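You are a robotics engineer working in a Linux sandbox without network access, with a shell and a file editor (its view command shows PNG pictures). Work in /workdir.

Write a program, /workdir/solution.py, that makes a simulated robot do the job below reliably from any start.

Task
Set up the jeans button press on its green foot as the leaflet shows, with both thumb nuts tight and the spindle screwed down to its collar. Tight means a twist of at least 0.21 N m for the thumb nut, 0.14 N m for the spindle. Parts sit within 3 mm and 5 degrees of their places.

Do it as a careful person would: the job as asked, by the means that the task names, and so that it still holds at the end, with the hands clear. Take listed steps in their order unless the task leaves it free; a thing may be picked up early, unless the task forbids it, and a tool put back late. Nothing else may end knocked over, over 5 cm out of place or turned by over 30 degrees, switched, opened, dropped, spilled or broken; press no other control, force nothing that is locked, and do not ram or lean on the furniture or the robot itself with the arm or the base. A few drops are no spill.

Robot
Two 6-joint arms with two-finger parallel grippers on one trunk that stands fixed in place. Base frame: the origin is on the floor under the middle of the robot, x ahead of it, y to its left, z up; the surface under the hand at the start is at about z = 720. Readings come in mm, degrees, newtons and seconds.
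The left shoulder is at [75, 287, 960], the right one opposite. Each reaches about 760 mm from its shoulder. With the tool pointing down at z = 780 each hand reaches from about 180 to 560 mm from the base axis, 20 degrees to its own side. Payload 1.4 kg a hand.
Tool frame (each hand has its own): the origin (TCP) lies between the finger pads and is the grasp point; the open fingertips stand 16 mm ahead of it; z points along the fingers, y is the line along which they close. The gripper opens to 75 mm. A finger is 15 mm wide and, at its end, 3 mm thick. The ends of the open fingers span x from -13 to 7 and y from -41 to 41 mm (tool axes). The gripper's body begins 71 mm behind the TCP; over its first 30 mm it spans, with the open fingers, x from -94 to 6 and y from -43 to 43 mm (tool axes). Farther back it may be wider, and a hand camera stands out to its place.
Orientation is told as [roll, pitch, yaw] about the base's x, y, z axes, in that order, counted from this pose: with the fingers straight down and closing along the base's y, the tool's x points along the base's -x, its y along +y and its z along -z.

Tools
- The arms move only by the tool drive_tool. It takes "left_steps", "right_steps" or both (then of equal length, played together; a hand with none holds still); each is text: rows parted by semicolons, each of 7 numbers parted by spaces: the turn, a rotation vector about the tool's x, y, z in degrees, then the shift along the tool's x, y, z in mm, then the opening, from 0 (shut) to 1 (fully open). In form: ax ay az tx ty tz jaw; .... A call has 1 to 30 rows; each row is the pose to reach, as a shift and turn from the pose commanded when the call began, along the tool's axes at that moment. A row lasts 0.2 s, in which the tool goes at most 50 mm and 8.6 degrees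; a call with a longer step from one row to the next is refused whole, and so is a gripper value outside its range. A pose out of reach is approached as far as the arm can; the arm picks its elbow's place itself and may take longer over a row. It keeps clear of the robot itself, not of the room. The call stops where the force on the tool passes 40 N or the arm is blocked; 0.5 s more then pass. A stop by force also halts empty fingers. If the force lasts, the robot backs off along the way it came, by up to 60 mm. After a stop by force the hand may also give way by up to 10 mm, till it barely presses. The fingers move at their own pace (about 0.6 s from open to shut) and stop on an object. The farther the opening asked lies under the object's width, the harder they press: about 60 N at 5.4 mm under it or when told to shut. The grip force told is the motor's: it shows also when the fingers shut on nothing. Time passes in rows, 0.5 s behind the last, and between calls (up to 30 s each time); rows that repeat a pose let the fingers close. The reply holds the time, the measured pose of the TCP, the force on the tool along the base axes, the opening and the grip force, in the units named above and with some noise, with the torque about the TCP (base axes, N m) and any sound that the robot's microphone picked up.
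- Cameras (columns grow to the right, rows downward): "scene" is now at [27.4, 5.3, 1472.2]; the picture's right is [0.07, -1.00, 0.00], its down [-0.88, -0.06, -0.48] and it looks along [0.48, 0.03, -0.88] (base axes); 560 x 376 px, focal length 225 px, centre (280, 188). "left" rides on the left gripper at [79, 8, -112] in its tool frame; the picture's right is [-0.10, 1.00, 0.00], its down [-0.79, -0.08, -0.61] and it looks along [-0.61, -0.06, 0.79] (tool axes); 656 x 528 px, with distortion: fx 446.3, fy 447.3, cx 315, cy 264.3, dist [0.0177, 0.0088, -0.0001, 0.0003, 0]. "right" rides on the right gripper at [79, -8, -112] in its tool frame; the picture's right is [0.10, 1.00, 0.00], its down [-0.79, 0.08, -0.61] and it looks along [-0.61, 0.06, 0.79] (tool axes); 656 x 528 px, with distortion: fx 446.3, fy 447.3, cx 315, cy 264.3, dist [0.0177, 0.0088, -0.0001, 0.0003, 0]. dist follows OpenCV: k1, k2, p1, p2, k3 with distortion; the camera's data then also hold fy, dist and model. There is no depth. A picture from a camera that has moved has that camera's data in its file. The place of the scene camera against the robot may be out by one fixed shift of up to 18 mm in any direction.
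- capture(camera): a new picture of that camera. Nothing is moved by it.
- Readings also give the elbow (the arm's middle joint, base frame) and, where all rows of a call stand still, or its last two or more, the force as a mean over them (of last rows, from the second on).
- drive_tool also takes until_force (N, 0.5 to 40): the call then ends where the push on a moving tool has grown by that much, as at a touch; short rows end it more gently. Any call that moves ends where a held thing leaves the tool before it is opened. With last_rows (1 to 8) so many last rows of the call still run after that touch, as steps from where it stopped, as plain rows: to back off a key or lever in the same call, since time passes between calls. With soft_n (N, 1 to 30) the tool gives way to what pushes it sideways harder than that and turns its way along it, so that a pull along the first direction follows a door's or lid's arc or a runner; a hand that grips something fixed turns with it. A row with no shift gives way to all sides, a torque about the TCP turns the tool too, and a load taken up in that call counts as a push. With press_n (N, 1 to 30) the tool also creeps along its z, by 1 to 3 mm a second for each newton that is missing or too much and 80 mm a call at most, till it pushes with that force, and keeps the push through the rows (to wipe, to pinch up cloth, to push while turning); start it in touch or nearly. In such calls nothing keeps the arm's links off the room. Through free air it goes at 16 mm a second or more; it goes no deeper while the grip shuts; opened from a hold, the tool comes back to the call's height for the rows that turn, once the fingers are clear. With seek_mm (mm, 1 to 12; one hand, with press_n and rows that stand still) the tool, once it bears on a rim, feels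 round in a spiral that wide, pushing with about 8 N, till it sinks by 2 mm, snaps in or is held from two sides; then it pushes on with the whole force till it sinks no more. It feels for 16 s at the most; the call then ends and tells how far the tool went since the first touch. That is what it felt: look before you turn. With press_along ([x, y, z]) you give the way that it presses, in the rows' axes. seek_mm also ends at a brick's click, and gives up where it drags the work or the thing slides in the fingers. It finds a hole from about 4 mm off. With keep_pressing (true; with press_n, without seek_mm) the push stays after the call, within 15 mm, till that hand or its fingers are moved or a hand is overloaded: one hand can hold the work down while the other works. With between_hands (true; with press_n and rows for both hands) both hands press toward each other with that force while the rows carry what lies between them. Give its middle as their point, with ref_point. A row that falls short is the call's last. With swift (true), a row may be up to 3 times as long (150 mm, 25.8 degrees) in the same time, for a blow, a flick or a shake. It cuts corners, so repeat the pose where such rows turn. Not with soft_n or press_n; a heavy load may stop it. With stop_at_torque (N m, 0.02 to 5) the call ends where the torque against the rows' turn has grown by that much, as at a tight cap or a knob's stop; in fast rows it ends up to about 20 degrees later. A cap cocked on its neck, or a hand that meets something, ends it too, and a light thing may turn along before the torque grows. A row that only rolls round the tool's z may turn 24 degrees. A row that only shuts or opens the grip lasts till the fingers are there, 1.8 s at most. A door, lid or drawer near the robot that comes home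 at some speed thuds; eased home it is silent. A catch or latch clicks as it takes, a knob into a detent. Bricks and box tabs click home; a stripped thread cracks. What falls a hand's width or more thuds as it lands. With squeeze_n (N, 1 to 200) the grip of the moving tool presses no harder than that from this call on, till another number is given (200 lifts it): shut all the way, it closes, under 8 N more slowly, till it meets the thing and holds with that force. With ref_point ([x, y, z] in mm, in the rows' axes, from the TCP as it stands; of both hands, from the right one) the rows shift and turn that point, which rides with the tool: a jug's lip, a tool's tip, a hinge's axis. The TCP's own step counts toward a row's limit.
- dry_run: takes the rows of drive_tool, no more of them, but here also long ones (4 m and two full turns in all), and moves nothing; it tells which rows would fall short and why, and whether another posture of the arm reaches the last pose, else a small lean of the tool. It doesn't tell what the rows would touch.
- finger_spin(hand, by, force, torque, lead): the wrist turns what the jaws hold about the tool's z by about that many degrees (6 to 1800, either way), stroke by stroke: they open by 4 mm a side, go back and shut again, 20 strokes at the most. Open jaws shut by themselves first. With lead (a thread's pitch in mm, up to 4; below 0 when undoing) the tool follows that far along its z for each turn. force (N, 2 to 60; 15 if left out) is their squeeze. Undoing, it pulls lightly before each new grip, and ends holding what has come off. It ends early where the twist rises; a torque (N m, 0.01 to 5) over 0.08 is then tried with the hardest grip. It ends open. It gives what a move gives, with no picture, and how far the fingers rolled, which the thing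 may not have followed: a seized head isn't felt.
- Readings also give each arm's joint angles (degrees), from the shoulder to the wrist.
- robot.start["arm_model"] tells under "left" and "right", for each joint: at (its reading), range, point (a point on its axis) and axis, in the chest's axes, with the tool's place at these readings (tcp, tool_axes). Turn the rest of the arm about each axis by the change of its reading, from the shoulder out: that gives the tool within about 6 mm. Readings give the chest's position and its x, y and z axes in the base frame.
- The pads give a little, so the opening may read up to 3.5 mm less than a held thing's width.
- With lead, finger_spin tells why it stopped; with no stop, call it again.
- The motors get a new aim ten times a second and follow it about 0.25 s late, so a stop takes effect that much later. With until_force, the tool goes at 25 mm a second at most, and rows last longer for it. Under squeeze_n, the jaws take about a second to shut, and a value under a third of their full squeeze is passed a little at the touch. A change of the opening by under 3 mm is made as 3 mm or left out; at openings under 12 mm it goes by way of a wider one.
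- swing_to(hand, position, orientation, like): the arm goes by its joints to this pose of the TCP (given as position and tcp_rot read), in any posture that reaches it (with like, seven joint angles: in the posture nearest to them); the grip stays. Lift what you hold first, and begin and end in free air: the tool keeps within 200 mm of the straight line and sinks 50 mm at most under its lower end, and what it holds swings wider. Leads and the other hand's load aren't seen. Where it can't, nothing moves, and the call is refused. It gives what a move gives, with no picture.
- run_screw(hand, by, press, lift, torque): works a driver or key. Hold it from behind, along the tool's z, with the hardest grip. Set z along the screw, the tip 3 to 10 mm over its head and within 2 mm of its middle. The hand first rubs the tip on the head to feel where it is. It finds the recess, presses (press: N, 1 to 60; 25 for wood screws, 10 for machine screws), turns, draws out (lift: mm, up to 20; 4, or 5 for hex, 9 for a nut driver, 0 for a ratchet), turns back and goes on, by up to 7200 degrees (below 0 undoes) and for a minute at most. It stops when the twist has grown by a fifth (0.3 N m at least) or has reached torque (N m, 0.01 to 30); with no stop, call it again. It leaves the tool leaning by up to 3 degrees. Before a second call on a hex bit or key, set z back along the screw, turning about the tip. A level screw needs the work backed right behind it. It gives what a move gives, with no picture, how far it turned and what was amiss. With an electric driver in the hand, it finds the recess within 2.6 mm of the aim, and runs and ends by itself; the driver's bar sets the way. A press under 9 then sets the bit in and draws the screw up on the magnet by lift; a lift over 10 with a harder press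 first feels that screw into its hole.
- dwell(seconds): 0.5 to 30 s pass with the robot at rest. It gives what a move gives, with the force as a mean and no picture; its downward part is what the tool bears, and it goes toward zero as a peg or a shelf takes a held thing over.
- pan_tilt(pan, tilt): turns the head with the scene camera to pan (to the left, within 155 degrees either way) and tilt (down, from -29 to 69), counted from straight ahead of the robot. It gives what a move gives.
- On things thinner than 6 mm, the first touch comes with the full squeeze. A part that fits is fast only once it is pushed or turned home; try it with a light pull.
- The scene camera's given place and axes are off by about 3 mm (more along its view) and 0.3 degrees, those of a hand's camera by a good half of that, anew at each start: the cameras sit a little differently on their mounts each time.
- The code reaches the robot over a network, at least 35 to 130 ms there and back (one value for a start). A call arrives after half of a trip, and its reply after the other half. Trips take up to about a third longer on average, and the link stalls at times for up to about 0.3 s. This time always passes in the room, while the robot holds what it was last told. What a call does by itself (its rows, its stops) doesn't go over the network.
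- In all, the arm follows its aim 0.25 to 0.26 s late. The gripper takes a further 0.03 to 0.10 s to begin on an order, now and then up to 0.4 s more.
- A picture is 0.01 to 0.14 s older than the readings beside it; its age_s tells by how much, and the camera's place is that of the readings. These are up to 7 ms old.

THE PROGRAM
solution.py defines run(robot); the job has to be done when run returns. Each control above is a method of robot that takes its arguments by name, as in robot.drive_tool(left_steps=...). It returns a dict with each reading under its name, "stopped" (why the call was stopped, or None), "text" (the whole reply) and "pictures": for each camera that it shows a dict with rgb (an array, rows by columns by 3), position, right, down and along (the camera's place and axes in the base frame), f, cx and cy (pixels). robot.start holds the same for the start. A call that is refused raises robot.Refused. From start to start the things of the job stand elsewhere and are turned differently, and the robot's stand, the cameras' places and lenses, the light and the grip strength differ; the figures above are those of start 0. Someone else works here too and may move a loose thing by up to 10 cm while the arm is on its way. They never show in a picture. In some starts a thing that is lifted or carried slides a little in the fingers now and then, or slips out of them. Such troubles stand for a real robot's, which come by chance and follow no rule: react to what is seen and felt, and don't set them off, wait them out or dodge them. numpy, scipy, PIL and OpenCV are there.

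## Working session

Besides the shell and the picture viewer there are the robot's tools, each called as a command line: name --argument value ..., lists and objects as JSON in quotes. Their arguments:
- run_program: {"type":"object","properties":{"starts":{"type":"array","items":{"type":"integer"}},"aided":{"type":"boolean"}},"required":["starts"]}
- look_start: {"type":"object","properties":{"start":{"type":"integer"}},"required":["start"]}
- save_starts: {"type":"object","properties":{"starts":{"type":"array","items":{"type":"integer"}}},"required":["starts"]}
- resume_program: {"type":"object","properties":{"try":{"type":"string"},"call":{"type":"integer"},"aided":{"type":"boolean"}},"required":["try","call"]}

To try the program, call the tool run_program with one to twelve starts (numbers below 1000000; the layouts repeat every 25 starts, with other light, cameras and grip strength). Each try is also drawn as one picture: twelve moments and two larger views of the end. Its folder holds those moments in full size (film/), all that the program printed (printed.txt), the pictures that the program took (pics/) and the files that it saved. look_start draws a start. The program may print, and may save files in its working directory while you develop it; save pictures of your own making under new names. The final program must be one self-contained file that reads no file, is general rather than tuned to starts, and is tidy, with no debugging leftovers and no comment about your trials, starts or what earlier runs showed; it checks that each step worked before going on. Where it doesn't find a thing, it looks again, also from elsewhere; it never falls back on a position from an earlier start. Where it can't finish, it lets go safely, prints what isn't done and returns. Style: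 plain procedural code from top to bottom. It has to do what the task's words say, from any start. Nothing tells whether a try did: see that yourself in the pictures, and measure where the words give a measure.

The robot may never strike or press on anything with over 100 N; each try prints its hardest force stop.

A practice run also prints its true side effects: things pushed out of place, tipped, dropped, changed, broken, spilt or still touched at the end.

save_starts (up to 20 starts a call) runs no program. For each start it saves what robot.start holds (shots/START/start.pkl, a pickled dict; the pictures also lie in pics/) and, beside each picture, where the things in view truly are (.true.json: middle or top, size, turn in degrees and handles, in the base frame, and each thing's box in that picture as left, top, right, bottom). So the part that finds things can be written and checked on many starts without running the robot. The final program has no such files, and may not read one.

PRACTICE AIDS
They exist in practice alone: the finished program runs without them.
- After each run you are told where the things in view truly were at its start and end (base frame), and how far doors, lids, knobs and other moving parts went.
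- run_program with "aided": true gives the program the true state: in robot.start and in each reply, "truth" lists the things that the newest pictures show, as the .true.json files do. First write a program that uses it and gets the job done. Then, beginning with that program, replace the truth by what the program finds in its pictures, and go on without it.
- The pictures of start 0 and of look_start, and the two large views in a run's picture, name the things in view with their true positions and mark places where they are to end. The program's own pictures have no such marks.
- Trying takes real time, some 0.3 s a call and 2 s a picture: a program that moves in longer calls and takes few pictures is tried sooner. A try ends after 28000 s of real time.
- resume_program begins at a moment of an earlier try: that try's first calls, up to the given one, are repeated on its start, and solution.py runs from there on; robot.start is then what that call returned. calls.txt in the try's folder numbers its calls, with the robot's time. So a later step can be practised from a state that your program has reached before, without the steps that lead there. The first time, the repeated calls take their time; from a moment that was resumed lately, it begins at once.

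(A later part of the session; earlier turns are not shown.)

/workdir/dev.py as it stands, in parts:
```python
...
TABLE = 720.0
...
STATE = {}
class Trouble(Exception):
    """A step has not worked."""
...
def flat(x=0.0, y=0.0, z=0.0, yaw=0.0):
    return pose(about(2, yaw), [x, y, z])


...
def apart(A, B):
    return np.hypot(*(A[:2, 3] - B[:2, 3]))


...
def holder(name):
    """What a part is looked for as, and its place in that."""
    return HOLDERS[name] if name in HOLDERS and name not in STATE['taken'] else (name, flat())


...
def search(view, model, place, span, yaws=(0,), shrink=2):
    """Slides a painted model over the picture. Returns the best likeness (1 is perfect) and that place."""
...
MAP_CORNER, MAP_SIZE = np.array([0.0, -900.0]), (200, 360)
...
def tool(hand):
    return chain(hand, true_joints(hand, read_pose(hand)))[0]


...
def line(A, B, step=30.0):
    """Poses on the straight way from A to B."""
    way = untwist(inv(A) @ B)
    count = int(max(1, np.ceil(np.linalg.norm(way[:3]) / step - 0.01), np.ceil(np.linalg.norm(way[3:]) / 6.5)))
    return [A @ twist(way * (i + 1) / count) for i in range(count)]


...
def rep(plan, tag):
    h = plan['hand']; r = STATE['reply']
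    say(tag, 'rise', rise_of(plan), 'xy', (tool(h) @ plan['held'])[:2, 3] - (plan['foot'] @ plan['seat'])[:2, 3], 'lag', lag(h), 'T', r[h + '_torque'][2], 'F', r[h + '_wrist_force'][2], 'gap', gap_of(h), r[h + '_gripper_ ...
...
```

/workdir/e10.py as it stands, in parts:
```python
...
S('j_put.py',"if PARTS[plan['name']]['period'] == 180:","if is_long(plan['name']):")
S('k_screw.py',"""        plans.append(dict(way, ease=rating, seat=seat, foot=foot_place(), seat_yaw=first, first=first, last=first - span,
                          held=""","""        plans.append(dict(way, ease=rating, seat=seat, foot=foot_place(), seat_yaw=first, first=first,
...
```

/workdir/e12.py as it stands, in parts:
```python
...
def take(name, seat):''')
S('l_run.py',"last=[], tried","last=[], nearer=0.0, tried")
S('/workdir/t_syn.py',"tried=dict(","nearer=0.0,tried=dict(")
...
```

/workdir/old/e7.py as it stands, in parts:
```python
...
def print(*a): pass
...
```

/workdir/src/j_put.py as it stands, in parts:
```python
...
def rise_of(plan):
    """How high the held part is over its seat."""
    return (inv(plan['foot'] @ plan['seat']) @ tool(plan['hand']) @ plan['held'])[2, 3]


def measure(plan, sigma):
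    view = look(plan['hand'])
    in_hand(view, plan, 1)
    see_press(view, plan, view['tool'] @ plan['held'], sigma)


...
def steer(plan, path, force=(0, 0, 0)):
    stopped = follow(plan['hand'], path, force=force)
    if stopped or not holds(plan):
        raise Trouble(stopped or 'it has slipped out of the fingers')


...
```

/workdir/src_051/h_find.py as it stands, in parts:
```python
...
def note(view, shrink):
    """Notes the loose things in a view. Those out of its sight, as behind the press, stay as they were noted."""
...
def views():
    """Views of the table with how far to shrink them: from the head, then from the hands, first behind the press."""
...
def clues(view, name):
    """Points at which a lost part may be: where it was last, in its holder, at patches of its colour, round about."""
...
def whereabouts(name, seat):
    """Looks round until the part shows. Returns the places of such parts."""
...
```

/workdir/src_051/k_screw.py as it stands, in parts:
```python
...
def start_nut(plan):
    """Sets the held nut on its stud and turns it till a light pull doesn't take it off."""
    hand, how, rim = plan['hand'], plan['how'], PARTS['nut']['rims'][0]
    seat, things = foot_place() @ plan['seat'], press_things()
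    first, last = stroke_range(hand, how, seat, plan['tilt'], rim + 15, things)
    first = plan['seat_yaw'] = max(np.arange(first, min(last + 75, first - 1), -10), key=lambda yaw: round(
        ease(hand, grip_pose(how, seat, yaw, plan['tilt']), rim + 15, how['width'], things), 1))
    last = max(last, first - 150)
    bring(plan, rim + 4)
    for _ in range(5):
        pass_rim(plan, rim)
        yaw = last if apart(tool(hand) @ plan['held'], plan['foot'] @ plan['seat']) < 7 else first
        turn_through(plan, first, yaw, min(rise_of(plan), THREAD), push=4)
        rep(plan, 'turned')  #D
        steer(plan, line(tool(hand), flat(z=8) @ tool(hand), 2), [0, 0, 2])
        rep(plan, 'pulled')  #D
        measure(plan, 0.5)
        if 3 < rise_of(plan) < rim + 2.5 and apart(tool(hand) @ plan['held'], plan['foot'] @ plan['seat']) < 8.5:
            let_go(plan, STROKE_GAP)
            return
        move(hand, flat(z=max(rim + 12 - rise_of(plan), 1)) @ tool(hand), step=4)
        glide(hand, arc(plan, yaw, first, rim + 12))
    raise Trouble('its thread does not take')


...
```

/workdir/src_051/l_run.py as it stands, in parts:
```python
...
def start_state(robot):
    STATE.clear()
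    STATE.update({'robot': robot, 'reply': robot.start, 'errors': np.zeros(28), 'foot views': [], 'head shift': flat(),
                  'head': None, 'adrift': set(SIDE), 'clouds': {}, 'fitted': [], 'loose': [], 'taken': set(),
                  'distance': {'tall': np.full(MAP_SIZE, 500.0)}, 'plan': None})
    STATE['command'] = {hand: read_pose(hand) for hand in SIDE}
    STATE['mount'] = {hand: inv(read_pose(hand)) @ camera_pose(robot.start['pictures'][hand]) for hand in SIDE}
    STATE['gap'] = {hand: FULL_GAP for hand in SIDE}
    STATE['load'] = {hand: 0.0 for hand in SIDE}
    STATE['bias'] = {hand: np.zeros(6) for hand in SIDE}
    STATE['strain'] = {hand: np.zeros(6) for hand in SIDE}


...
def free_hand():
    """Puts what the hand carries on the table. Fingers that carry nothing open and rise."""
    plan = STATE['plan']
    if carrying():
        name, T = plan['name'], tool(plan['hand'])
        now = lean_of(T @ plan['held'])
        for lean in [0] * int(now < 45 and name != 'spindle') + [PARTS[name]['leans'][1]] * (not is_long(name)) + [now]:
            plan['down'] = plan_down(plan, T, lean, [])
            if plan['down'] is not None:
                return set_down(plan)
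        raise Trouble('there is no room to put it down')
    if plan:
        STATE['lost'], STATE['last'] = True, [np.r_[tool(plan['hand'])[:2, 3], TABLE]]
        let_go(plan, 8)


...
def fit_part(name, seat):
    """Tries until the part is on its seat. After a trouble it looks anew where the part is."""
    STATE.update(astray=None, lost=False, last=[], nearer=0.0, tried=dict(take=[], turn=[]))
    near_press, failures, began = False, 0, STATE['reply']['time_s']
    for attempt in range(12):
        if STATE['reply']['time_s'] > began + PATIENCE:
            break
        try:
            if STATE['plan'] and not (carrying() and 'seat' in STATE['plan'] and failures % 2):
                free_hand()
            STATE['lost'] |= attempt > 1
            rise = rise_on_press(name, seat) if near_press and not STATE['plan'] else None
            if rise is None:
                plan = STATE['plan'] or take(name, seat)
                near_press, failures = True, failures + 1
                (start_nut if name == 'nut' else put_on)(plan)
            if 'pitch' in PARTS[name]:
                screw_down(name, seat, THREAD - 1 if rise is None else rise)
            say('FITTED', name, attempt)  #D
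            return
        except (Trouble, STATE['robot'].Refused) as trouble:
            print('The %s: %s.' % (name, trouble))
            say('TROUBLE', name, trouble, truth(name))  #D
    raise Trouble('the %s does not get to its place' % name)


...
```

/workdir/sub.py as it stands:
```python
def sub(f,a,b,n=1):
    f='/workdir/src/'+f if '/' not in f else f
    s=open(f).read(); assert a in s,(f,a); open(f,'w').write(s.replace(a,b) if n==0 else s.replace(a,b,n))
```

View /workdir/v/a.png

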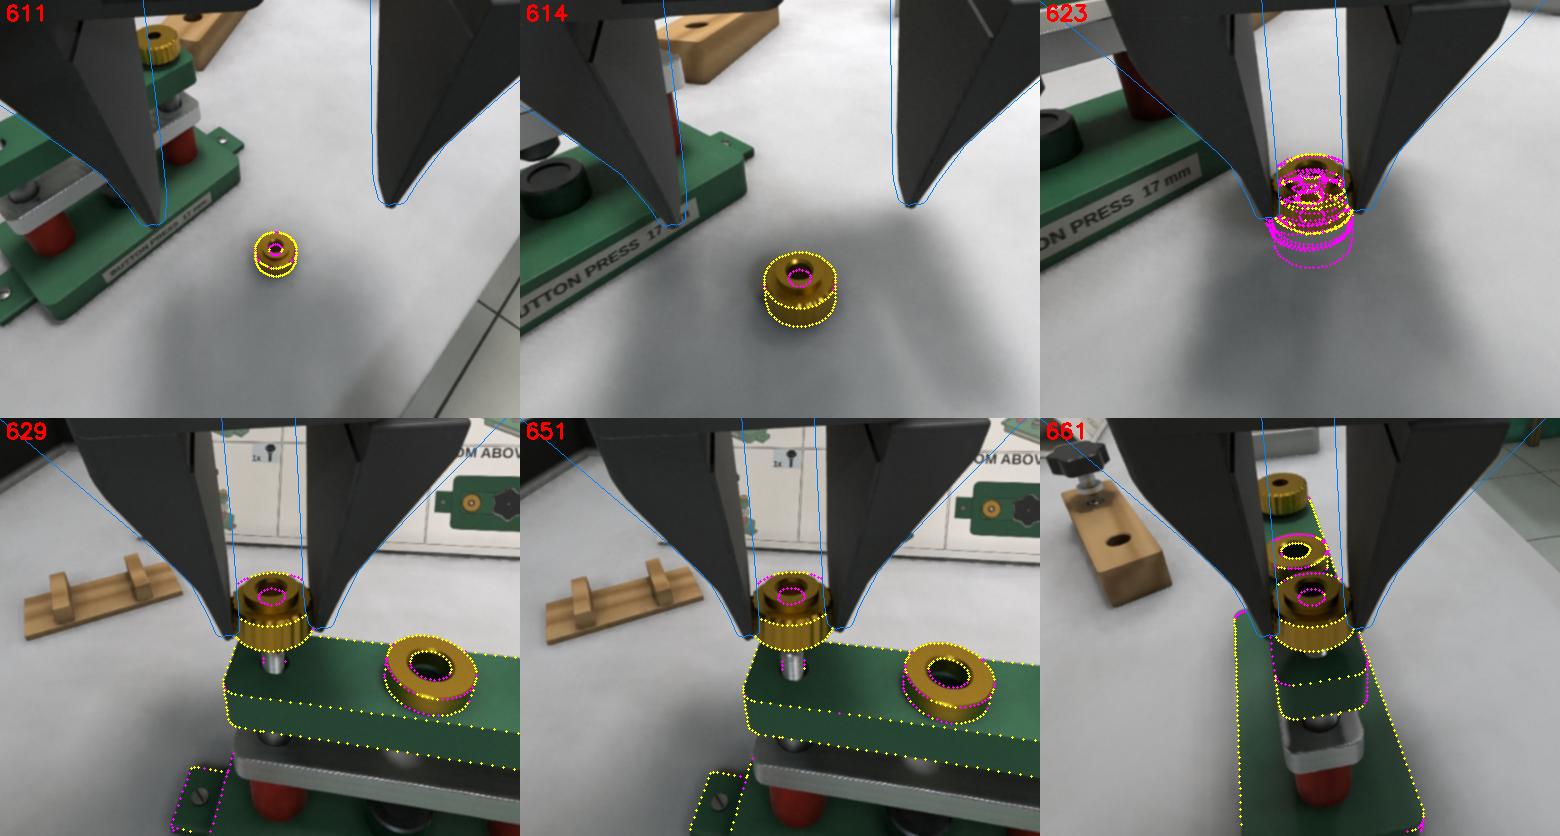

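```bash
cd /workdir && cat src/h_find.py src/i_take.py
```

```text
# ---------------------------------------------------------------- what stands where

KIT = {'bridge': 1, 'sleeve': 2, 'nut': 2, 'block': 1, 'rest': 1}
HEAD_POSES = ((0, 58), (22, 52), (-22, 52), (0, 66))


def fitted_names():
    return [name for name, _ in STATE['fitted']]


def press_things():
    """The foot and the parts that are on it, as (model, place)."""
    foot = foot_place()
    return [(MODELS['foot'], foot)] + [(MODELS[name], foot @ seat) for name, seat in STATE['fitted']]


def loose_things(but=None):
    """The things on the table as (model, place), but for the part at one place."""
    stays = ['block', 'rest'] if 'plate' in STATE['taken'] else ['block']
    return [(model_of(name), place) for _, name, place in STATE['loose']
            if but is None or apart(place, but) > 15 or name in stays]


def head_view(pan, tilt):
    for hand in SIDE:
        park(hand)
    if STATE['head'] != (pan, tilt):
        STATE['reply'], STATE['head'] = STATE['robot'].pan_tilt(pan=pan, tilt=tilt), (pan, tilt)
    view = prepare(STATE['robot'].capture(camera='scene')['pictures']['scene'])
    view['camera'] = STATE['head shift'] @ view['camera']
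    keep('scene', view)  #D
    return view


def best_kit(seen):
    """The likeliest sightings of the things that are not yet on the press."""
    kit = []
    for likeness, name, place in sorted(seen, key=lambda s: -s[0]):
        x, y = (inv(foot_place()) @ place)[:2, 3]
        count = (fitted_names() + [known for _, known, _ in kit]).count(name)
        if (abs(x) > 100 or abs(y) > 50) and count < KIT.get(name, 0):
            kit.append((likeness, name, place))
    return kit


def note(view, shrink):
    """Notes the loose things in a view. Those out of its sight, as behind the press, stay as they were noted."""
    press = np.max([silhouette(view, model, place) for model, place in press_things()], axis=0)
    unseen = grown(press, 2 * shrink) | view['hidden']

    def in_sight(place):
        point = apply(inv(view['camera']) @ place, [(0, 0, 10)])
        column, row = project(view, point)[0].round().astype(int)
        inside = point[0, 2] > 0 and 8 < row < press.shape[0] - 8 and 8 < column < press.shape[1] - 8
        return inside and not unseen[row, column]

    seen = [s for s in sightings(view, shrink) if in_sight(s[2])]
    kept = [s for s in STATE['loose'] if not in_sight(s[2]) and all(apart(s[2], new[2]) > 24 for new in seen)]
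    STATE['loose'] = best_kit(seen + [(0.9 * likeness, name, place) for likeness, name, place in kept])
    say('survey', *['%s %.2f %s' % (n[:6], l, T[:2, 3].round()) for l, n, T in STATE['loose']])  #D


def forget(name, place):
    STATE['loose'] = [s for s in STATE['loose'] if s[1] != name or apart(s[2], place) > 24]


def look_at(point, z, swing=0):
    """A view of a point from the hand that is nearer to it, or None."""
    for hand in sorted(SIDE, key=lambda hand: np.linalg.norm(point - arm_base(hand))):
        T = best_viewpoint(hand, point, heading(hand, point) + swing * SIDE[hand], 10, z)
        if T is not None:
            park(other(hand))
            travel(hand, T, FULL_GAP)
            return look(hand)
    return None


def views():
    """Views of the table with how far to shrink them: from the head, then from the hands, first behind the press."""
    for pan, tilt in HEAD_POSES:
        yield head_view(pan, tilt), 1
    x, y = foot_place()[:2, 3]
    for point in [(x + 110, y + 60), (x + 110, y - 60)] + [(x, y) for y in (300, 0, -300) for x in (300, 540)]:
        view = look_at(np.array([*point, TABLE]), TABLE + 260)
        if view:
            yield view, 4


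def hide_lookalikes(view, name):
    """Masks what has the part's colour on other things."""
    others = [(model_of(thing, name), place) for _, thing, place in STATE['loose'] if thing != name]
    for model, place in press_things() + others:
        same = [p for p in model if p['colour'] == PARTS[name]['colour'] and p['kind'] == 'solid']
        if same and (inv(view['camera']) @ place)[2, 3] > 60:
            view['hidden'] = view['hidden'] | grown(silhouette(view, same, place), 8)


def agreement(view, name, place):
    """How well the part's colours and edges at about this place agree with a view: 2 is perfect."""
    found = fit(view, MODELS[name], place, [1.5] * 3 + [2] * 3, reach=6)
    return search(view, MODELS[name], found['place'], 2)[0] + found['share'] * found['good'] / (found['good'] + 25)


def poses_near(view, name, point, levels, span):
    """The likeliest poses of the part near a point, at rest on one of the levels: (agreement, pose), the best first."""
    field, period, found = edge_field(view), PARTS[name]['period'], []
    for lean, level in product(PARTS[name]['leans'], levels):
        yaws = range(0, 360 if lean % 180 else max(period, 1), 6 if period == 180 else 12)
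        starts = [resting_on(name, about(2, yaw) @ about(0, lean), np.r_[point[:2], level]) for yaw in yaws]
        seen = sorted((search_edges(view, field, MODELS[name], start, span) for start in starts), key=lambda s: -s[0])
        for _, start in seen[:3 if period else 6]:
            place = fit(view, MODELS[name], start, [8, 8, 3, 6, 6, 8])['place']
            found.append((agreement(view, name, place), place))
    return sorted(found, key=lambda f: -f[0])[:12]


def any_pose(name, seat, point):
    """Looks from two sides for the part near a point, however it lies. Returns its pose, or None."""
    levels = [TABLE, TABLE + 12, TABLE + 24]
    if apart(flat(*point), foot_place()) < 110 and seat[2, 3] > 30:
        levels.append(TABLE + seat[2, 3])
    seen, places = [], []
    for swing, span in ((0, 90), (-70, 40)):
        view = look_at(np.r_[point[:2], max(point[2], TABLE + 10)], max(clear_height(), point[2] + 110), swing)
        if view is None:
            return None
        hide_lookalikes(view, name)
        found = poses_near(view, name, point, levels, span)
        say('  any', name, point, [(round(a, 2), round(lean_of(T)), round(lowest(name, T) - TABLE)) for a, T in found[:4]])  #D
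        if not seen and found[0][0] < 1.05:
            return None
        seen, places, point = seen + [view], places + [place for _, place in found], middle_of(name, found[0][1])
    rating, place = max(((sum(agreement(view, name, T) for view in seen), T) for T in places), key=lambda f: f[0])
    say('  best', round(rating, 2), middle_of(name, place), 'lean', lean_of(place), 'low', lowest(name, place), 'TRUE', truth(name))  #D
    if lean_of(place) < 7:
        place = resting_on(name, about(2, yaw_of(place)), np.r_[middle_of(name, place)[:2], lowest(name, place)])
    if lowest(name, place) < TABLE + 3:
        place[2, 3] += TABLE - lowest(name, place)
    return place if rating > 2.25 else None


def clues(view, name):
    """Points at which a lost part may be: where it was last, in its holder, at patches of its colour, round about."""
    last, colour = STATE['last'], PARTS[name]['colour'].replace('brass', 'warm')
    home, inside = HOLDERS.get(name, (None, None))
    homes = [(place @ inside)[:3, 3] for _, thing, place in STATE['loose'] if thing == home]
    most = 9000 if PARTS[name]['period'] else 2600
    patches = [middle for seen, middle, area in blobs(view) if seen == colour and 100 < area < most]
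    patches.sort(key=lambda point: sum(np.linalg.norm(point - near) for near in last))
    around = [near + apply(flat(yaw=yaw), [75, 0, 0]) for near in last for yaw in range(0, 360, 60)]
    return last + homes + patches[:5] + around


def whereabouts(name, seat):
    """Looks round until the part shows. Returns the places of such parts."""
    looked = []
    for view, shrink in views():
        note(view, shrink)
        if not STATE['lost']:
            wanted, inside = holder(name)
            places = [place @ inside for _, noted, place in STATE['loose'] if noted == wanted]
            if places:
                return places
            continue
        for point in clues(view, name):
            if all(np.hypot(*(point - old)[:2]) > 30 for old in looked):
                looked.append(point)
                STATE['astray'] = any_pose(name, seat, point)
                if STATE['astray'] is not None:
                    STATE['taken'].add(name)
                    forget(name, flat(*middle_of(name, STATE['astray'])))
                    return [STATE['astray']]
    STATE['lost'] = True
    raise Trouble('it is nowhere to be seen')


def see_foot(hand, first):
    """Measures the foot with the hand's camera and adds that to the calibration."""
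    view = look(hand)
    _, place = search(view, MODELS['foot'], foot_place(), 120 if first else 40, (-6, 0, 6) if first else (0,), 4)
    found = fit(view, MODELS['foot'], place, [30, 30, 30, 8, 8, 8], reach=20)
    say('  foot', hand, round(found['share'], 2), found['good'], untwist(inv(foot_place()) @ found['place']))  #D
    if found['share'] < 0.5 or found['good'] < 80:
        return False
    STATE['foot views'].append((hand, view['joints'] - STATE['errors'][OFFSETS[hand]],
                                inv(view['camera']) @ found['place'], found['info']))
    solve_errors()
    return True


def calibrate(hand):
    """Looks at the foot from several sides, which tells where the hand and its camera truly are."""
    good = 0
    for swing, tilt, higher in ((0, 15, 30), (-35, 35, 0), (-75, 10, 0), (-20, 0, 20), (35, 35, 0), (75, 10, 0),
                                (0, 25, 60), (-50, 20, 60), (50, 20, 60), (0, 35, 20)):
        middle = apply(foot_place(), [0, 0, 25])
        T = best_viewpoint(hand, middle, heading(hand, middle) + swing, tilt, clear_height() + higher)
        if T is not None and good < 6:
            try:
                travel(hand, T, FULL_GAP)
            except Trouble:
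                continue
            good += see_foot(hand, good == 0)
    park(hand)
    if good < 3:
        raise Trouble('the %s camera does not make out the foot' % hand)


def find_foot():
    for pan, tilt in HEAD_POSES:
        view = head_view(pan, tilt)
        seen = sightings(view)
        feet = [place for _, name, place in seen if name == 'foot']
        if feet:
            break
    else:
        raise Trouble('the foot is nowhere to be seen')
    STATE['foot'] = feet[0]
    kit = [(MODELS['foot'], STATE['foot'])] + [(model_of(name), place) for _, name, place in best_kit(seen)]
    map_surroundings(view, kit)
    for hand in SIDE:
        calibrate(hand)
    STATE['head shift'] = flat(*(foot_place()[:2, 3] - STATE['foot'][:2, 3]))
    view['camera'] = STATE['head shift'] @ view['camera']
    map_surroundings(view, [(model, STATE['head shift'] @ place) for model, place in kit])
    note(view, 1)
    say('errors', STATE['errors'], 'foot', foot_place()[:3, 3])  #D


# ---------------------------------------------------------------- taking a part

def post_mask(view, place):
    """The mask of the view, widened by a post that stands between the camera and place."""
    hidden, eye = view['hidden'].copy(), view['camera']
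    for post in (foot_place() @ flat(side * POST_X) for side in (-1, 1)):
        between = apart(post, place) > 20 and apart(post, eye) < apart(place, eye)
        if between and apply(inv(eye) @ post, [0, 0, 110])[2] > 25:
            hidden |= grown(silhouette(view, POST, post), 5)
    return hidden


def hiding(view, place, things):
    """The mask of the view, widened by the things that stand between the camera and place."""
    hidden, eye = view['hidden'].copy(), view['camera']
    for model, where in things:
        aside = apart(where, place) > 40 and distance_to(place[None, :3, 3], [(model, where)])[0] > 0
        if aside and apart(where, eye) < apart(place, eye) and apply(inv(eye), where[:3, 3])[2] > 90:
            hidden |= grown(silhouette(view, model, where), 3)
    return hidden


def find_near(view, model, expected, span, yaws, sigma, things):
    """The better of two fits: one from the expected place, one from where the colours look most like the model."""
    likeness, start = search(view, model, expected, span, yaws, 4 if span > 40 and len(yaws) > 1 else 2)
    fits = [fit(view, model, T, sigma, reach=12, hidden=hiding(view, T, things)) for T in (start, expected)]
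    found = max(fits, key=merit)
    say('  near', round(likeness, 2), [(round(float(f["share"]), 2), f["good"]) for f in fits], found['place'][:3, 3], untwist(inv(expected) @ found['place']))  #D
    if likeness + found['share'] < 1 or found['share'] < 0.4 or found['good'] < 25:
        raise Trouble('it is not where it was seen')
    return found['place']


def locate(hand, name, expected, span):
    """Measures and notes a part, or the holder that it is in, near the expected place. Returns the places of both."""
    view, period, noted = look(hand), PARTS[name]['period'], STATE['astray'] is None
    seen_as, inside = holder(name)
    forget(seen_as, expected)
    STATE['astray'], STATE['last'] = None, [middle_of(name, expected @ inside)]
    things, tipping = press_things() + loose_things(), 6 if lean_of(expected) > 3 else 0.3
    yaws = (-8, -4, 0, 4, 8) if period or seen_as != name else (0,)
    place = find_near(view, model_of(seen_as), expected, span, yaws, [8, 8, 2.5, tipping, tipping, 5], things)
    if noted:
        STATE['loose'].append((1.0, seen_as, place))
    else:
        STATE['astray'] = place
    if seen_as == name:
        return place, place
    yaws = {0: (0,), 60: range(-30, 30, 10), 180: (-4, 0, 4)}[period]
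    part = find_near(view, upper(name), place @ inside, 16, yaws, [2, 2, 1, 0.3, 0.3, 5], things)
    return place, part if name == 'plate' else place @ inside @ flat(yaw=yaw_of(inv(place @ inside) @ part))


def holds(plan):
    hand = plan['hand']
    return STATE['reply'][hand + '_gripper_force'] > 2 and abs(gap_of(hand) - plan['how']['width'] + 1) < 5.5


def in_hand(view, plan, sigma):
    """Measures how the part lies in the tool's frame, also after it has slid. Returns the share of edges that fit."""
    if not holds(plan):
        raise Trouble('it is not in the fingers')
    name, held = plan['name'], plan['held']
    place = view['tool'] @ held
    hidden = post_mask(view, place)
    best = fit(view, MODELS[name], place, [sigma] * 3 + [0.7 * sigma] * 3, reach=8, hidden=hidden)
    if best['share'] < 0.6:
        least = best['share'] + 0.1
        for drop, pivot in ((3, 0), (7, 0), (11, 0), (15, 0), (0, 6), (0, -6), (7, 6), (7, -6), (0, 14), (0, -14)):
            start = flat(z=-drop) @ view['tool'] @ twist([0, 0, 0, 0, pivot, 0]) @ held
            found = fit(view, MODELS[name], start, [3] * 5 + [0.7 * sigma], reach=12, hidden=hidden)
            if found['share'] > least and found['good'] > 25 and merit(found) > merit(best):
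                best = found
    plan['held'] = inv(view['tool']) @ best['place']
    say('  in hand', name, round(best['share'], 2), best['good'], untwist(inv(held) @ plan['held']), 'y', plan['held'][1, 3].round(1))  #D
    return best['share']


def pick_up(plan, place):
    """Looks at the part from near by, grips it and lifts it. Notes its pose in the tool's frame."""
    name, hand, how = plan['name'], plan['hand'], plan['how']
    stand = place @ inv(holder(name)[1])
    swing = (0, 25, -25)[len(STATE['tried']['take']) % 3]
    T = best_viewpoint(hand, stand[:3, 3] + [0, 0, 15], plan['yaw'] + swing, 5, max(clear_height(), stand[2, 3] + 100))
    if T is None:
        raise Trouble('no hand can look at it')
    park(other(hand))
    travel(hand, T, FULL_GAP)
    stand, place = locate(hand, name, stand, 60)
    things = press_things() + loose_things(but=place)
    rating, yaw = best_yaw(hand, how, place, plan['tilt'], PARTS[name]['below'] + 25, SPARE_GAP, things)
    plan['yaw'] = yaw if rating else plan['yaw']
    goal = grip_pose(how, place, plan['yaw'], plan['tilt'])
    if room(hand, goal) < -6:
        raise Trouble('it is out of reach')
    travel(hand, raised(hand, goal, goal[2, 3] + 42), higher=-25)
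    stand, place = locate(hand, name, stand, 24)
    plan['yaw'] = min(grip_yaws(how, place), key=lambda yaw: abs(wrap(yaw - plan['yaw'])))
    goal = grip_pose(how, place, plan['yaw'], plan['tilt'])
    move(hand, flat(z=22) @ goal, how['width'] + SPARE_GAP)
    come_down(hand, goal, PAD_MIDDLE, 1.2, 8)
    if apart(tool(hand), goal) > 6 or tool(hand)[2, 3] > goal[2, 3] + 4.5:
        raise Trouble('the fingers did not get round it')
    plan['held'], STATE['plan'], STATE['astray'] = inv(tool(hand)) @ place, plan, None
    set_fingers(hand, 0, PARTS[name]['squeeze'])
    plan['held'] = inv(tool(hand)) @ place
    say('  gripped', gap_of(hand), STATE['reply'][hand + '_gripper_force'], untwist(inv(goal) @ tool(hand)))  #D
    if not holds(plan):
        raise Trouble('the fingers shut beside it')
    STATE['load'][hand] = PARTS[name]['mass']
    STATE['taken'].add(name)
    forget(name, place)
    move(hand, flat(z=PARTS[name]['below'] + 22) @ tool(hand), step=8)
    if in_hand(look(hand), plan, 2) < 0.35:
        raise Trouble('it sits askew in the fingers')


def reach_for(plan, place):
    """Leads the open fingers round a part that the other hand holds out at about place, and shuts them."""
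    hand, model = plan['hand'], MODELS[plan['name']]
    travel(hand, place @ inv(plan['held']) @ flat(z=-70), plan['how']['width'] + SPARE_GAP + 10, higher=100)
    for back in (30, 0):
        view = look(hand)
        starts = [place, search_edges(view, edge_field(view), model, place, 30, level=False)[1]]
        found = max((fit(view, model, place, [5] * 3 + [3] * 3, start) for start in starts), key=merit)
        say('  offered', round(found['share'], 2), found['good'], untwist(inv(place) @ found['place']))  #D
        place = found['place'] if found['share'] > 0.4 else place
        move(hand, place @ inv(plan['held']) @ flat(z=-back), step=6)
    say('  reached', untwist(inv(tool(hand)) @ place @ inv(plan['held'])))  #D
    plan['held'] = inv(tool(hand)) @ place
    set_fingers(hand, 0, PARTS[plan['name']]['squeeze'])
    if not holds(plan):
        raise Trouble('the other hand has not got hold of it')


def step_back(hand):
    set_fingers(hand, FULL_GAP)
    follow(hand, line(tool(hand), tool(hand) @ flat(z=-70), 10))
    park(hand)


def hand_over(plan):
    """Passes the held part to the other hand. Returns that hand's plan."""
    onward, mass = plan['onward'], PARTS[plan['name']]['mass']
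    giver, taker, lifted = plan['hand'], onward['hand'], tool(plan['hand'])
    try:
        travel(giver, onward['meeting'] @ inv(plan['held']), higher=100)
        in_hand(look(giver), plan, 2)
        reach_for(onward, tool(giver) @ plan['held'])
    except Trouble:
        if not parked(taker):
            step_back(taker)
        travel(giver, lifted, higher=100)
        raise
    for hand, lift in ((taker, 9.81 * mass), (giver, -9.81 * mass)):
        follow(hand, [tool(hand)], force=[0, 0, lift])
    STATE['plan'], STATE['load'][giver], STATE['load'][taker] = onward, 0.0, mass
    step_back(giver)
    in_hand(look(taker), onward, 3)
    return onward


def choose(name, seat, places):
    """The best plan for any of the places, and that place. Only where there is none may the hand pass things nearer."""
    for nearer in (0.0, 4.0):
        STATE['nearer'] = nearer
        ways = ways_to_seat(name, seat)
        plans = [(plan_take(name, place, ways), place) for place in places]
        if any(plan for plan, _ in plans):
            return max((pair for pair in plans if pair[0]), key=lambda pair: pair[0]['ease'])
    STATE['astray'] = None
    raise Trouble('no hand can take it to its place')


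def take(name, seat):
    """Picks the part up so that it can go on its seat. One that lies badly is first set down elsewhere."""
    for _ in range(5):
        places = whereabouts(name, seat) if STATE['astray'] is None else [STATE['astray']]
        plan, place = choose(name, seat, places)
        say('plan', {k: v for k, v in plan.items() if k not in ('how', 'down', 'onward')}, list(plan['how'].values())[1:], *([plan['down'][:3, 3], plan['down'][:3, 2] * 10] if 'down' in plan else []))  #D
        try:
            pick_up(plan, place)
        finally:
            STATE['tried']['take'].append(plan)
        if 'onward' in plan:
            plan = hand_over(plan)
        if 'down' not in plan:
            plan['seat'] = seat
            return plan
        set_down(plan)
    raise Trouble('it does not come to lie ready')
```

```bash
cd /workdir && python3 - <<'EOF'
import glob,re
rows=[]
for f in sorted(glob.glob('runs/0[45][0-9]_start*/debug.txt')):
    if int(f[5:8])<46: continue
    L=open(f).read().splitlines()
    for i,l in enumerate(L):
        if '] turned rise' in l and i+1<len(L) and 'pulled' in L[i+1]:
            a=float(re.search(r'rise (\S+)',l).group(1)); b=float(re.search(r'rise (\S+)',L[i+1]).group(1))
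            F=float(re.search(r' F (\S+)',L[i+1]).group(1))
            nxt=' '.join(L[i+2:i+6]); acc='strokes' in nxt
            seen=''
            if acc:
                m=re.search(r'seen nut (\S+) \d+ \[([^\]]*)\]',' '.join(L[i+2:i+10])); seen=(m.group(1),m.group(2).split()[2]) if m else '?'
            rows.append((acc,round(b-a,1),a,b,F,seen,f[5:17]))
acc=sorted([r for r in rows if r[0]],key=lambda r:r[1]); rej=sorted([r for r in rows if not r[0]],key=lambda r:r[1])
print(len(acc),len(rej))
import numpy as np
print('accepted lift',np.percentile([r[1] for r in acc],[0,10,50,90,97,100]),'turned',np.percentile([r[2] for r in acc],[0,3,10,50,90,100]))
for r in acc[-10:]: print(r)
print('lowest turned'); 
for r in sorted(acc,key=lambda r:r[2])[:5]: print(r)
print('rejected')
for r in rej: print(r)
EOF
cat src/j_put.py | sed -n 1,92p
```

```text
81 21
accepted lift [-8.2   1.2   2.2   3.    3.56 12.4 ] turned [-1.92   5.078  5.57   6.46   8.04  18.04 ]
(True, 3.0, 6.53, 9.54, -10.0, ('0.84', '7.4'), '046_start4/d')
(True, 3.0, 6.02, 8.98, -6.3, ('0.8', '7.2'), '049_start120')
(True, 3.0, 7.36, 10.35, -8.7, ('0.73', '7.2'), '050_start113')
(True, 3.2, 5.18, 8.4, -6.4, ('0.82', '8.'), '049_start110')
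(True, 3.3, 6.61, 9.91, -10.3, ('0.84', '7.6'), '050_start101')
(True, 3.5, 4.46, 7.94, -8.5, ('0.86', '7.6'), '050_start101')
(True, 3.5, 5.78, 9.26, -8.5, ('0.8', '6.7'), '053_start106')
(True, 3.6, 5.65, 9.22, -8.9, ('0.81', '6.5'), '049_start106')
(True, 3.9, 5.89, 9.81, -8.5, ('0.76', '7.4'), '050_start109')
(True, 12.4, -1.92, 10.52, -3.6, ('0.17', '7.3'), '053_start120')
lowest turned
(True, 12.4, -1.92, 10.52, -3.6, ('0.17', '7.3'), '053_start120')
(True, 3.5, 4.46, 7.94, -8.5, ('0.86', '7.6'), '050_start101')
(True, 1.9, 5.01, 6.93, -8.8, ('0.85', '7.2'), '049_start119')
(True, 3.2, 5.18, 8.4, -6.4, ('0.82', '8.'), '049_start110')
(True, 1.6, 5.28, 6.88, -11.2, ('0.86', '7.5'), '046_start14/')
rejected
(False, 1.4, 6.94, 8.36, -9.8, '', '047_start18/')
(False, 1.4, 6.92, 8.32, -10.1, '', '048_start21/')
(False, 1.4, 6.36, 7.76, -10.6, '', '048_start22/')
(False, 1.5, 6.0, 7.5, -11.3, '', '048_start21/')
(False, 1.7, 7.5, 9.23, -6.9, '', '047_start20/')
(False, 1.8, 5.51, 7.31, -11.8, '', '048_start14/')
(False, 2.0, 5.98, 7.99, -6.1, '', '047_start18/')
(False, 2.1, 5.35, 7.44, -9.8, '', '048_start12/')
(False, 2.1, 5.85, 7.95, -9.7, '', '048_start12/')
(False, 2.1, 7.13, 9.25, -10.2, '', '048_start22/')
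(False, 2.4, 6.46, 8.86, -9.1, '', '048_start3/d')
(False, 2.6, 5.83, 8.42, -11.5, '', '047_start0/d')
(False, 2.6, 6.15, 8.73, -10.1, '', '048_start4/d')
(False, 2.7, 6.11, 8.85, -7.8, '', '047_start20/')
(False, 2.7, 6.93, 9.62, -9.3, '', '048_start14/')
(False, 2.7, 6.56, 9.28, -9.6, '', '048_start4/d')
(False, 2.9, 6.2, 9.13, -5.8, '', '047_start0/d')
(False, 3.1, 7.01, 10.07, -5.2, '', '048_start3/d')
(False, 12.0, 9.22, 21.24, -2.2, '', '053_start120')
(False, 12.7, 10.55, 23.26, -3.2, '', '050_start109')
(False, 13.3, 8.02, 21.28, -3.9, '', '050_start100')


# ---------------------------------------------------------------- putting a part on the press

# Sliding a leaning part over its rim until it drops in. Each stage: the lean, the shift along the slide,
# the height over the rim, the push along the slide, the push down, and the wiggle about the vertical.
SLIDE = np.array([(10, -3.5, 4, 0, 0, 0), (10, -3.5, -0.5, 0, 3, 0), (10, 1.5, -3, 2.5, 3, 0), (7, 1.5, -4, 2.5, 3, 2),
                  (0, 0.5, -7, 1.2, 3, 0)])


def on_press(name, seat):
    """A fitted part's prisms. But for the bridge, the parts sit loosely, so they only hide the foot."""
    model = moved(MODELS[name], seat[0, 3], seat[2, 3])
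    if name == 'bridge':
        return model[:3]
    return [dict(p, kind='cover') for p in model if p['kind'] != 'hole']


def see_press(view, plan, place, sigma):
    """Measures where the foot shows in this view, past the part at place."""
    name, foot = plan['name'], plan['foot']
    model = MODELS['foot'] + [p for fitted, seat in STATE['fitted'] for p in on_press(fitted, seat)]
    shadow = grown(silhouette(view, MODELS[name], place), 4)
    top = (inv(foot) @ place)[2, 3] + MODELS[name][0]['z'][1]
    if name in ('plate', 'sleeve') and top < STUD_TOP - 4:
        for side in (-1, 1):
            shadow &= ~grown(silhouette(view, [rod(side * POST_X, 4, top + 3, STUD_TOP, 'steel')], foot), 5)
    hidden, turning = view['hidden'] | shadow, [0.12, 0.12, 0.15]
    found = fit(view, model, foot, [sigma] * 3 + turning, reach=8, hidden=hidden)
    if found['share'] <= 0.55:
        start = search_edges(view, edge_field(dict(view, hidden=hidden)), model, foot, 44, level=False)[1]
        found = fit(view, model, foot, [4] * 3 + turning, start, hidden=hidden)
        say('  press wide', untwist(inv(foot) @ start))  #D
    say('  press', round(found['share'], 2), found['good'], untwist(inv(foot) @ found['place']))  #D
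    if found['share'] > 0.55:
        plan['foot'] = found['place']


def holding_at(plan, yaw=None):
    """The tool's pose with which the held part is on its seat."""
    seat, held = plan['foot'] @ plan['seat'], plan['held']
    turn_by = (plan['seat_yaw'] if yaw is None else yaw) - yaw_of(seat @ inv(held))
    if is_long(plan['name']):
        turn_by = 180 * round(turn_by / 180)
    return seat @ flat(yaw=turn_by) @ inv(held)


def rise_of(plan):
    """How high the held part is over its seat."""
    return (inv(plan['foot'] @ plan['seat']) @ tool(plan['hand']) @ plan['held'])[2, 3]


def measure(plan, sigma):
    view = look(plan['hand'])
    in_hand(view, plan, 1)
    see_press(view, plan, view['tool'] @ plan['held'], sigma)


def carry(plan, goal):
    """Takes the held part over everything to a pose of the tool."""
    travel(plan['hand'], goal, higher=PARTS[plan['name']]['below'] + plan['how']['tip'])


def bring(plan, rise):
    """Carries the part to a place over its seat from which the hand's camera sees the posts."""
    plan['foot'] = foot_place()
    over = flat(z=rise + 14) @ holding_at(plan)
    aside = over[:2, 1] * 34 * is_long(plan['name'])
    poses = [flat(*(side * aside)) @ over for side in (1, -1)]
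    carry(plan, raised(plan['hand'], max(poses, key=lambda T: room(plan['hand'], T)), 0))
    measure(plan, 2)


def mouth_of(plan):
    """The point of the held part that first meets the press, in the tool's frame."""
    return apply(plan['held'], [0, 0, -PARTS[plan['name']]['pin']])


def line_up(plan, rise, looks=2):
    """Holds the part at rise over its seat, in line with it."""
    hand = plan['hand']
    for _ in range(looks):
        come_down(hand, flat(z=rise) @ holding_at(plan), mouth_of(plan))
        measure(plan, 0.7)
        off = miss(hand, flat(z=rise) @ holding_at(plan), mouth_of(plan))
        say('   lined', pose_error(tool(hand), flat(z=rise) @ holding_at(plan), mouth_of(plan)))  #D
        if off < 1.3:
            return
    if off > 6:
        raise Trouble('it does not come in line with its place')
```

```bash
cd /workdir && rm -rf src_051 && cp -r src src_051 && sed -n '/^def set_down/,$p' src/j_put.py | head -24 && python3 - <<'EOF'
from sub import sub
sub('k_screw.py',"""        rep(plan, 'turned')  #D
        steer(plan, line(tool(hand), flat(z=8) @ tool(hand), 2), [0, 0, 2])
        rep(plan, 'pulled')  #D
        measure(plan, 0.5)
        if 3 < rise_of(plan) < rim + 2.5 and apart(tool(hand) @ plan['held'], plan['foot'] @ plan['seat']) < 8.5:
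""","""        rep(plan, 'turned')  #D
        before = tool(hand)
        steer(plan, line(before, flat(z=8) @ before, 2), [0, 0, 2])
        rep(plan, 'pulled')  #D
        measure(plan, 0.5)
        stays = tool(hand)[2, 3] < before[2, 3] + 7 and 3 < rise_of(plan) < rim + 2.5
        if stays and apart(tool(hand) @ plan['held'], plan['foot'] @ plan['seat']) < 8.5:
""")
sub('l_run.py',"'distance': {'tall': np.full(MAP_SIZE, 500.0)}, 'plan': None})","'distance': {'tall': np.full(MAP_SIZE, 500.0)}, 'plan': None, 'dropped': None})")
sub('l_run.py',"""        STATE['lost'], STATE['last'] = True, [np.r_[tool(plan['hand'])[:2, 3], TABLE]]
""","""        STATE.update(lost=True, dropped=plan['name'], last=[np.r_[tool(plan['hand'])[:2, 3], TABLE]])
""")
sub('l_run.py','''    """Tries until the part is on its seat. After a trouble it looks anew where the part is."""
    STATE.update(astray=None, lost=False, last=[],''','''    """Tries until the part is on its seat. After a trouble it looks anew where the part is.

    Once one of two like parts has been dropped, either of them may lie any way up."""
    STATE.update(astray=None, lost=STATE['dropped'] == name, last=[],''')
sub('h_find.py','''def whereabouts(name, seat):
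    """Looks round until the part shows. Returns the places of such parts."""
    looked = []
    for view, shrink in views():
        note(view, shrink)
        if not STATE['lost']:
            wanted, inside = holder(name)
            places = [place @ inside for _, noted, place in STATE['loose'] if noted == wanted]
            if places:
                return places
            continue
        for point in clues(view, name):
''','''def whereabouts(name, seat):
    """Looks round until the part shows, and closely if it is lost. Returns the places of such parts."""
    looked, (wanted, inside) = [], holder(name)
    for view, shrink in views():
        note(view, shrink)
        places = [place @ inside for _, noted, place in STATE['loose'] if noted == wanted]
        if places and not STATE['lost']:
            return places
        for point in clues(view, name) if STATE['lost'] else []:
''')
sub('h_find.py','''    STATE['lost'] = True
    raise Trouble('it is nowhere to be seen')
''','''    STATE['lost'] = True
    if not places:
        raise Trouble('it is nowhere to be seen')
    return places
''')
EOF
grep -n "def holder" -A8 src/*.py; grep -n "'taken'" src/*.py
```

```text
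def set_down(plan):
    """Puts the held part on the table. It will be looked for there."""
    name, hand, down = plan['name'], plan['hand'], plan['down']
    carry(plan, flat(z=30) @ down)
    in_hand(look(hand), plan, 2)
    down = flat(z=TABLE - lowest(name, down @ plan['held'])) @ down
    come_down(hand, flat(z=7) @ down, tolerance=3, tries=2)
    follow(hand, line(tool(hand), flat(z=-3) @ down, 2), force=[0, 0, -2])
    STATE['lost'], STATE['last'] = True, [middle_of(name, tool(hand) @ plan['held'])]
    say('  set down, lowest', lowest(name, tool(hand) @ plan['held']), 'lean', lean_of(tool(hand) @ plan['held']))  #D
    let_go(plan, SPARE_GAP)


def seen_on_seat(view, plan, rises):
    """Looks for the part at about these heights over its seat. Returns its pose against the seat, or None."""
    name = plan['name']
    see_press(view, plan, flat(z=rises[0]) @ plan['foot'] @ plan['seat'], 1)
    seat, period = plan['foot'] @ plan['seat'], PARTS[name]['period']
    sigma = [1.5, 1.5, 4, 2, 2, {0: 0.01, 60: 8, 180: 1.5}[period]]
    fits = [fit(view, upper(name), seat @ flat(z=rise, yaw=yaw), sigma, hidden=post_mask(view, seat))
            for rise in rises for yaw in (range(0, 60, 12) if period == 60 else [0])]
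    found = max(fits, key=lambda f: f['share'] * (f['good'] > 15))
    say('  seen', name, round(found['share'], 2), found['good'], untwist(inv(seat) @ found['place']), 'TRUE', [t for t in truth(name) if np.hypot(*(t[0][:2] - seat[:2, 3])) < 30])  #D
    return inv(seat) @ found['place'] if found['share'] > 0.42 and found['good'] > 15 else None
src/b_models.py:88:def holder(name):
src/b_models.py-89-    """What a part is looked for as, and its place in that."""
src/b_models.py-90-    return HOLDERS[name] if name in HOLDERS and name not in STATE['taken'] else (name, flat())
src/b_models.py-91-
src/b_models.py-92-
src/b_models.py-93-def model_of(name, but=None):
src/b_models.py-94-    """A thing's model, with the parts that it still holds."""
src/b_models.py-95-    held = [(part, holder(part)[1]) for part in HOLDERS if part not in (name, but) and holder(part)[0] == name]
src/b_models.py-96-    return MODELS[name] + [p for part, inside in held for p in moved(upper(part), inside[0, 3], inside[2, 3])]
src/b_models.py:90:    return HOLDERS[name] if name in HOLDERS and name not in STATE['taken'] else (name, flat())
src/h_find.py:21:    stays = ['block', 'rest'] if 'plate' in STATE['taken'] else ['block']
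src/h_find.py:169:                    STATE['taken'].add(name)
src/i_take.py:113:    STATE['taken'].add(name)
src/l_run.py:14:                  'head': None, 'adrift': set(SIDE), 'clouds': {}, 'fitted': [], 'loose': [], 'taken': set(),
```

```bash
cd /workdir && python3 build.py final && python3 lint.py && python3 build.py
```

```text
2150 lines
unused top ['run']
long [] blank3 False
['adrift', 'astray', 'bias', 'clouds', 'command', 'distance', 'dropped', 'errors', 'fitted', 'foot', 'foot views', 'gap', 'head', 'head shift', 'last', 'load', 'loose', 'lost', 'mount', 'nearer', 'plan', 'reply', 'robot', 'strain', 'taken', 'tried']
2237 lines
```

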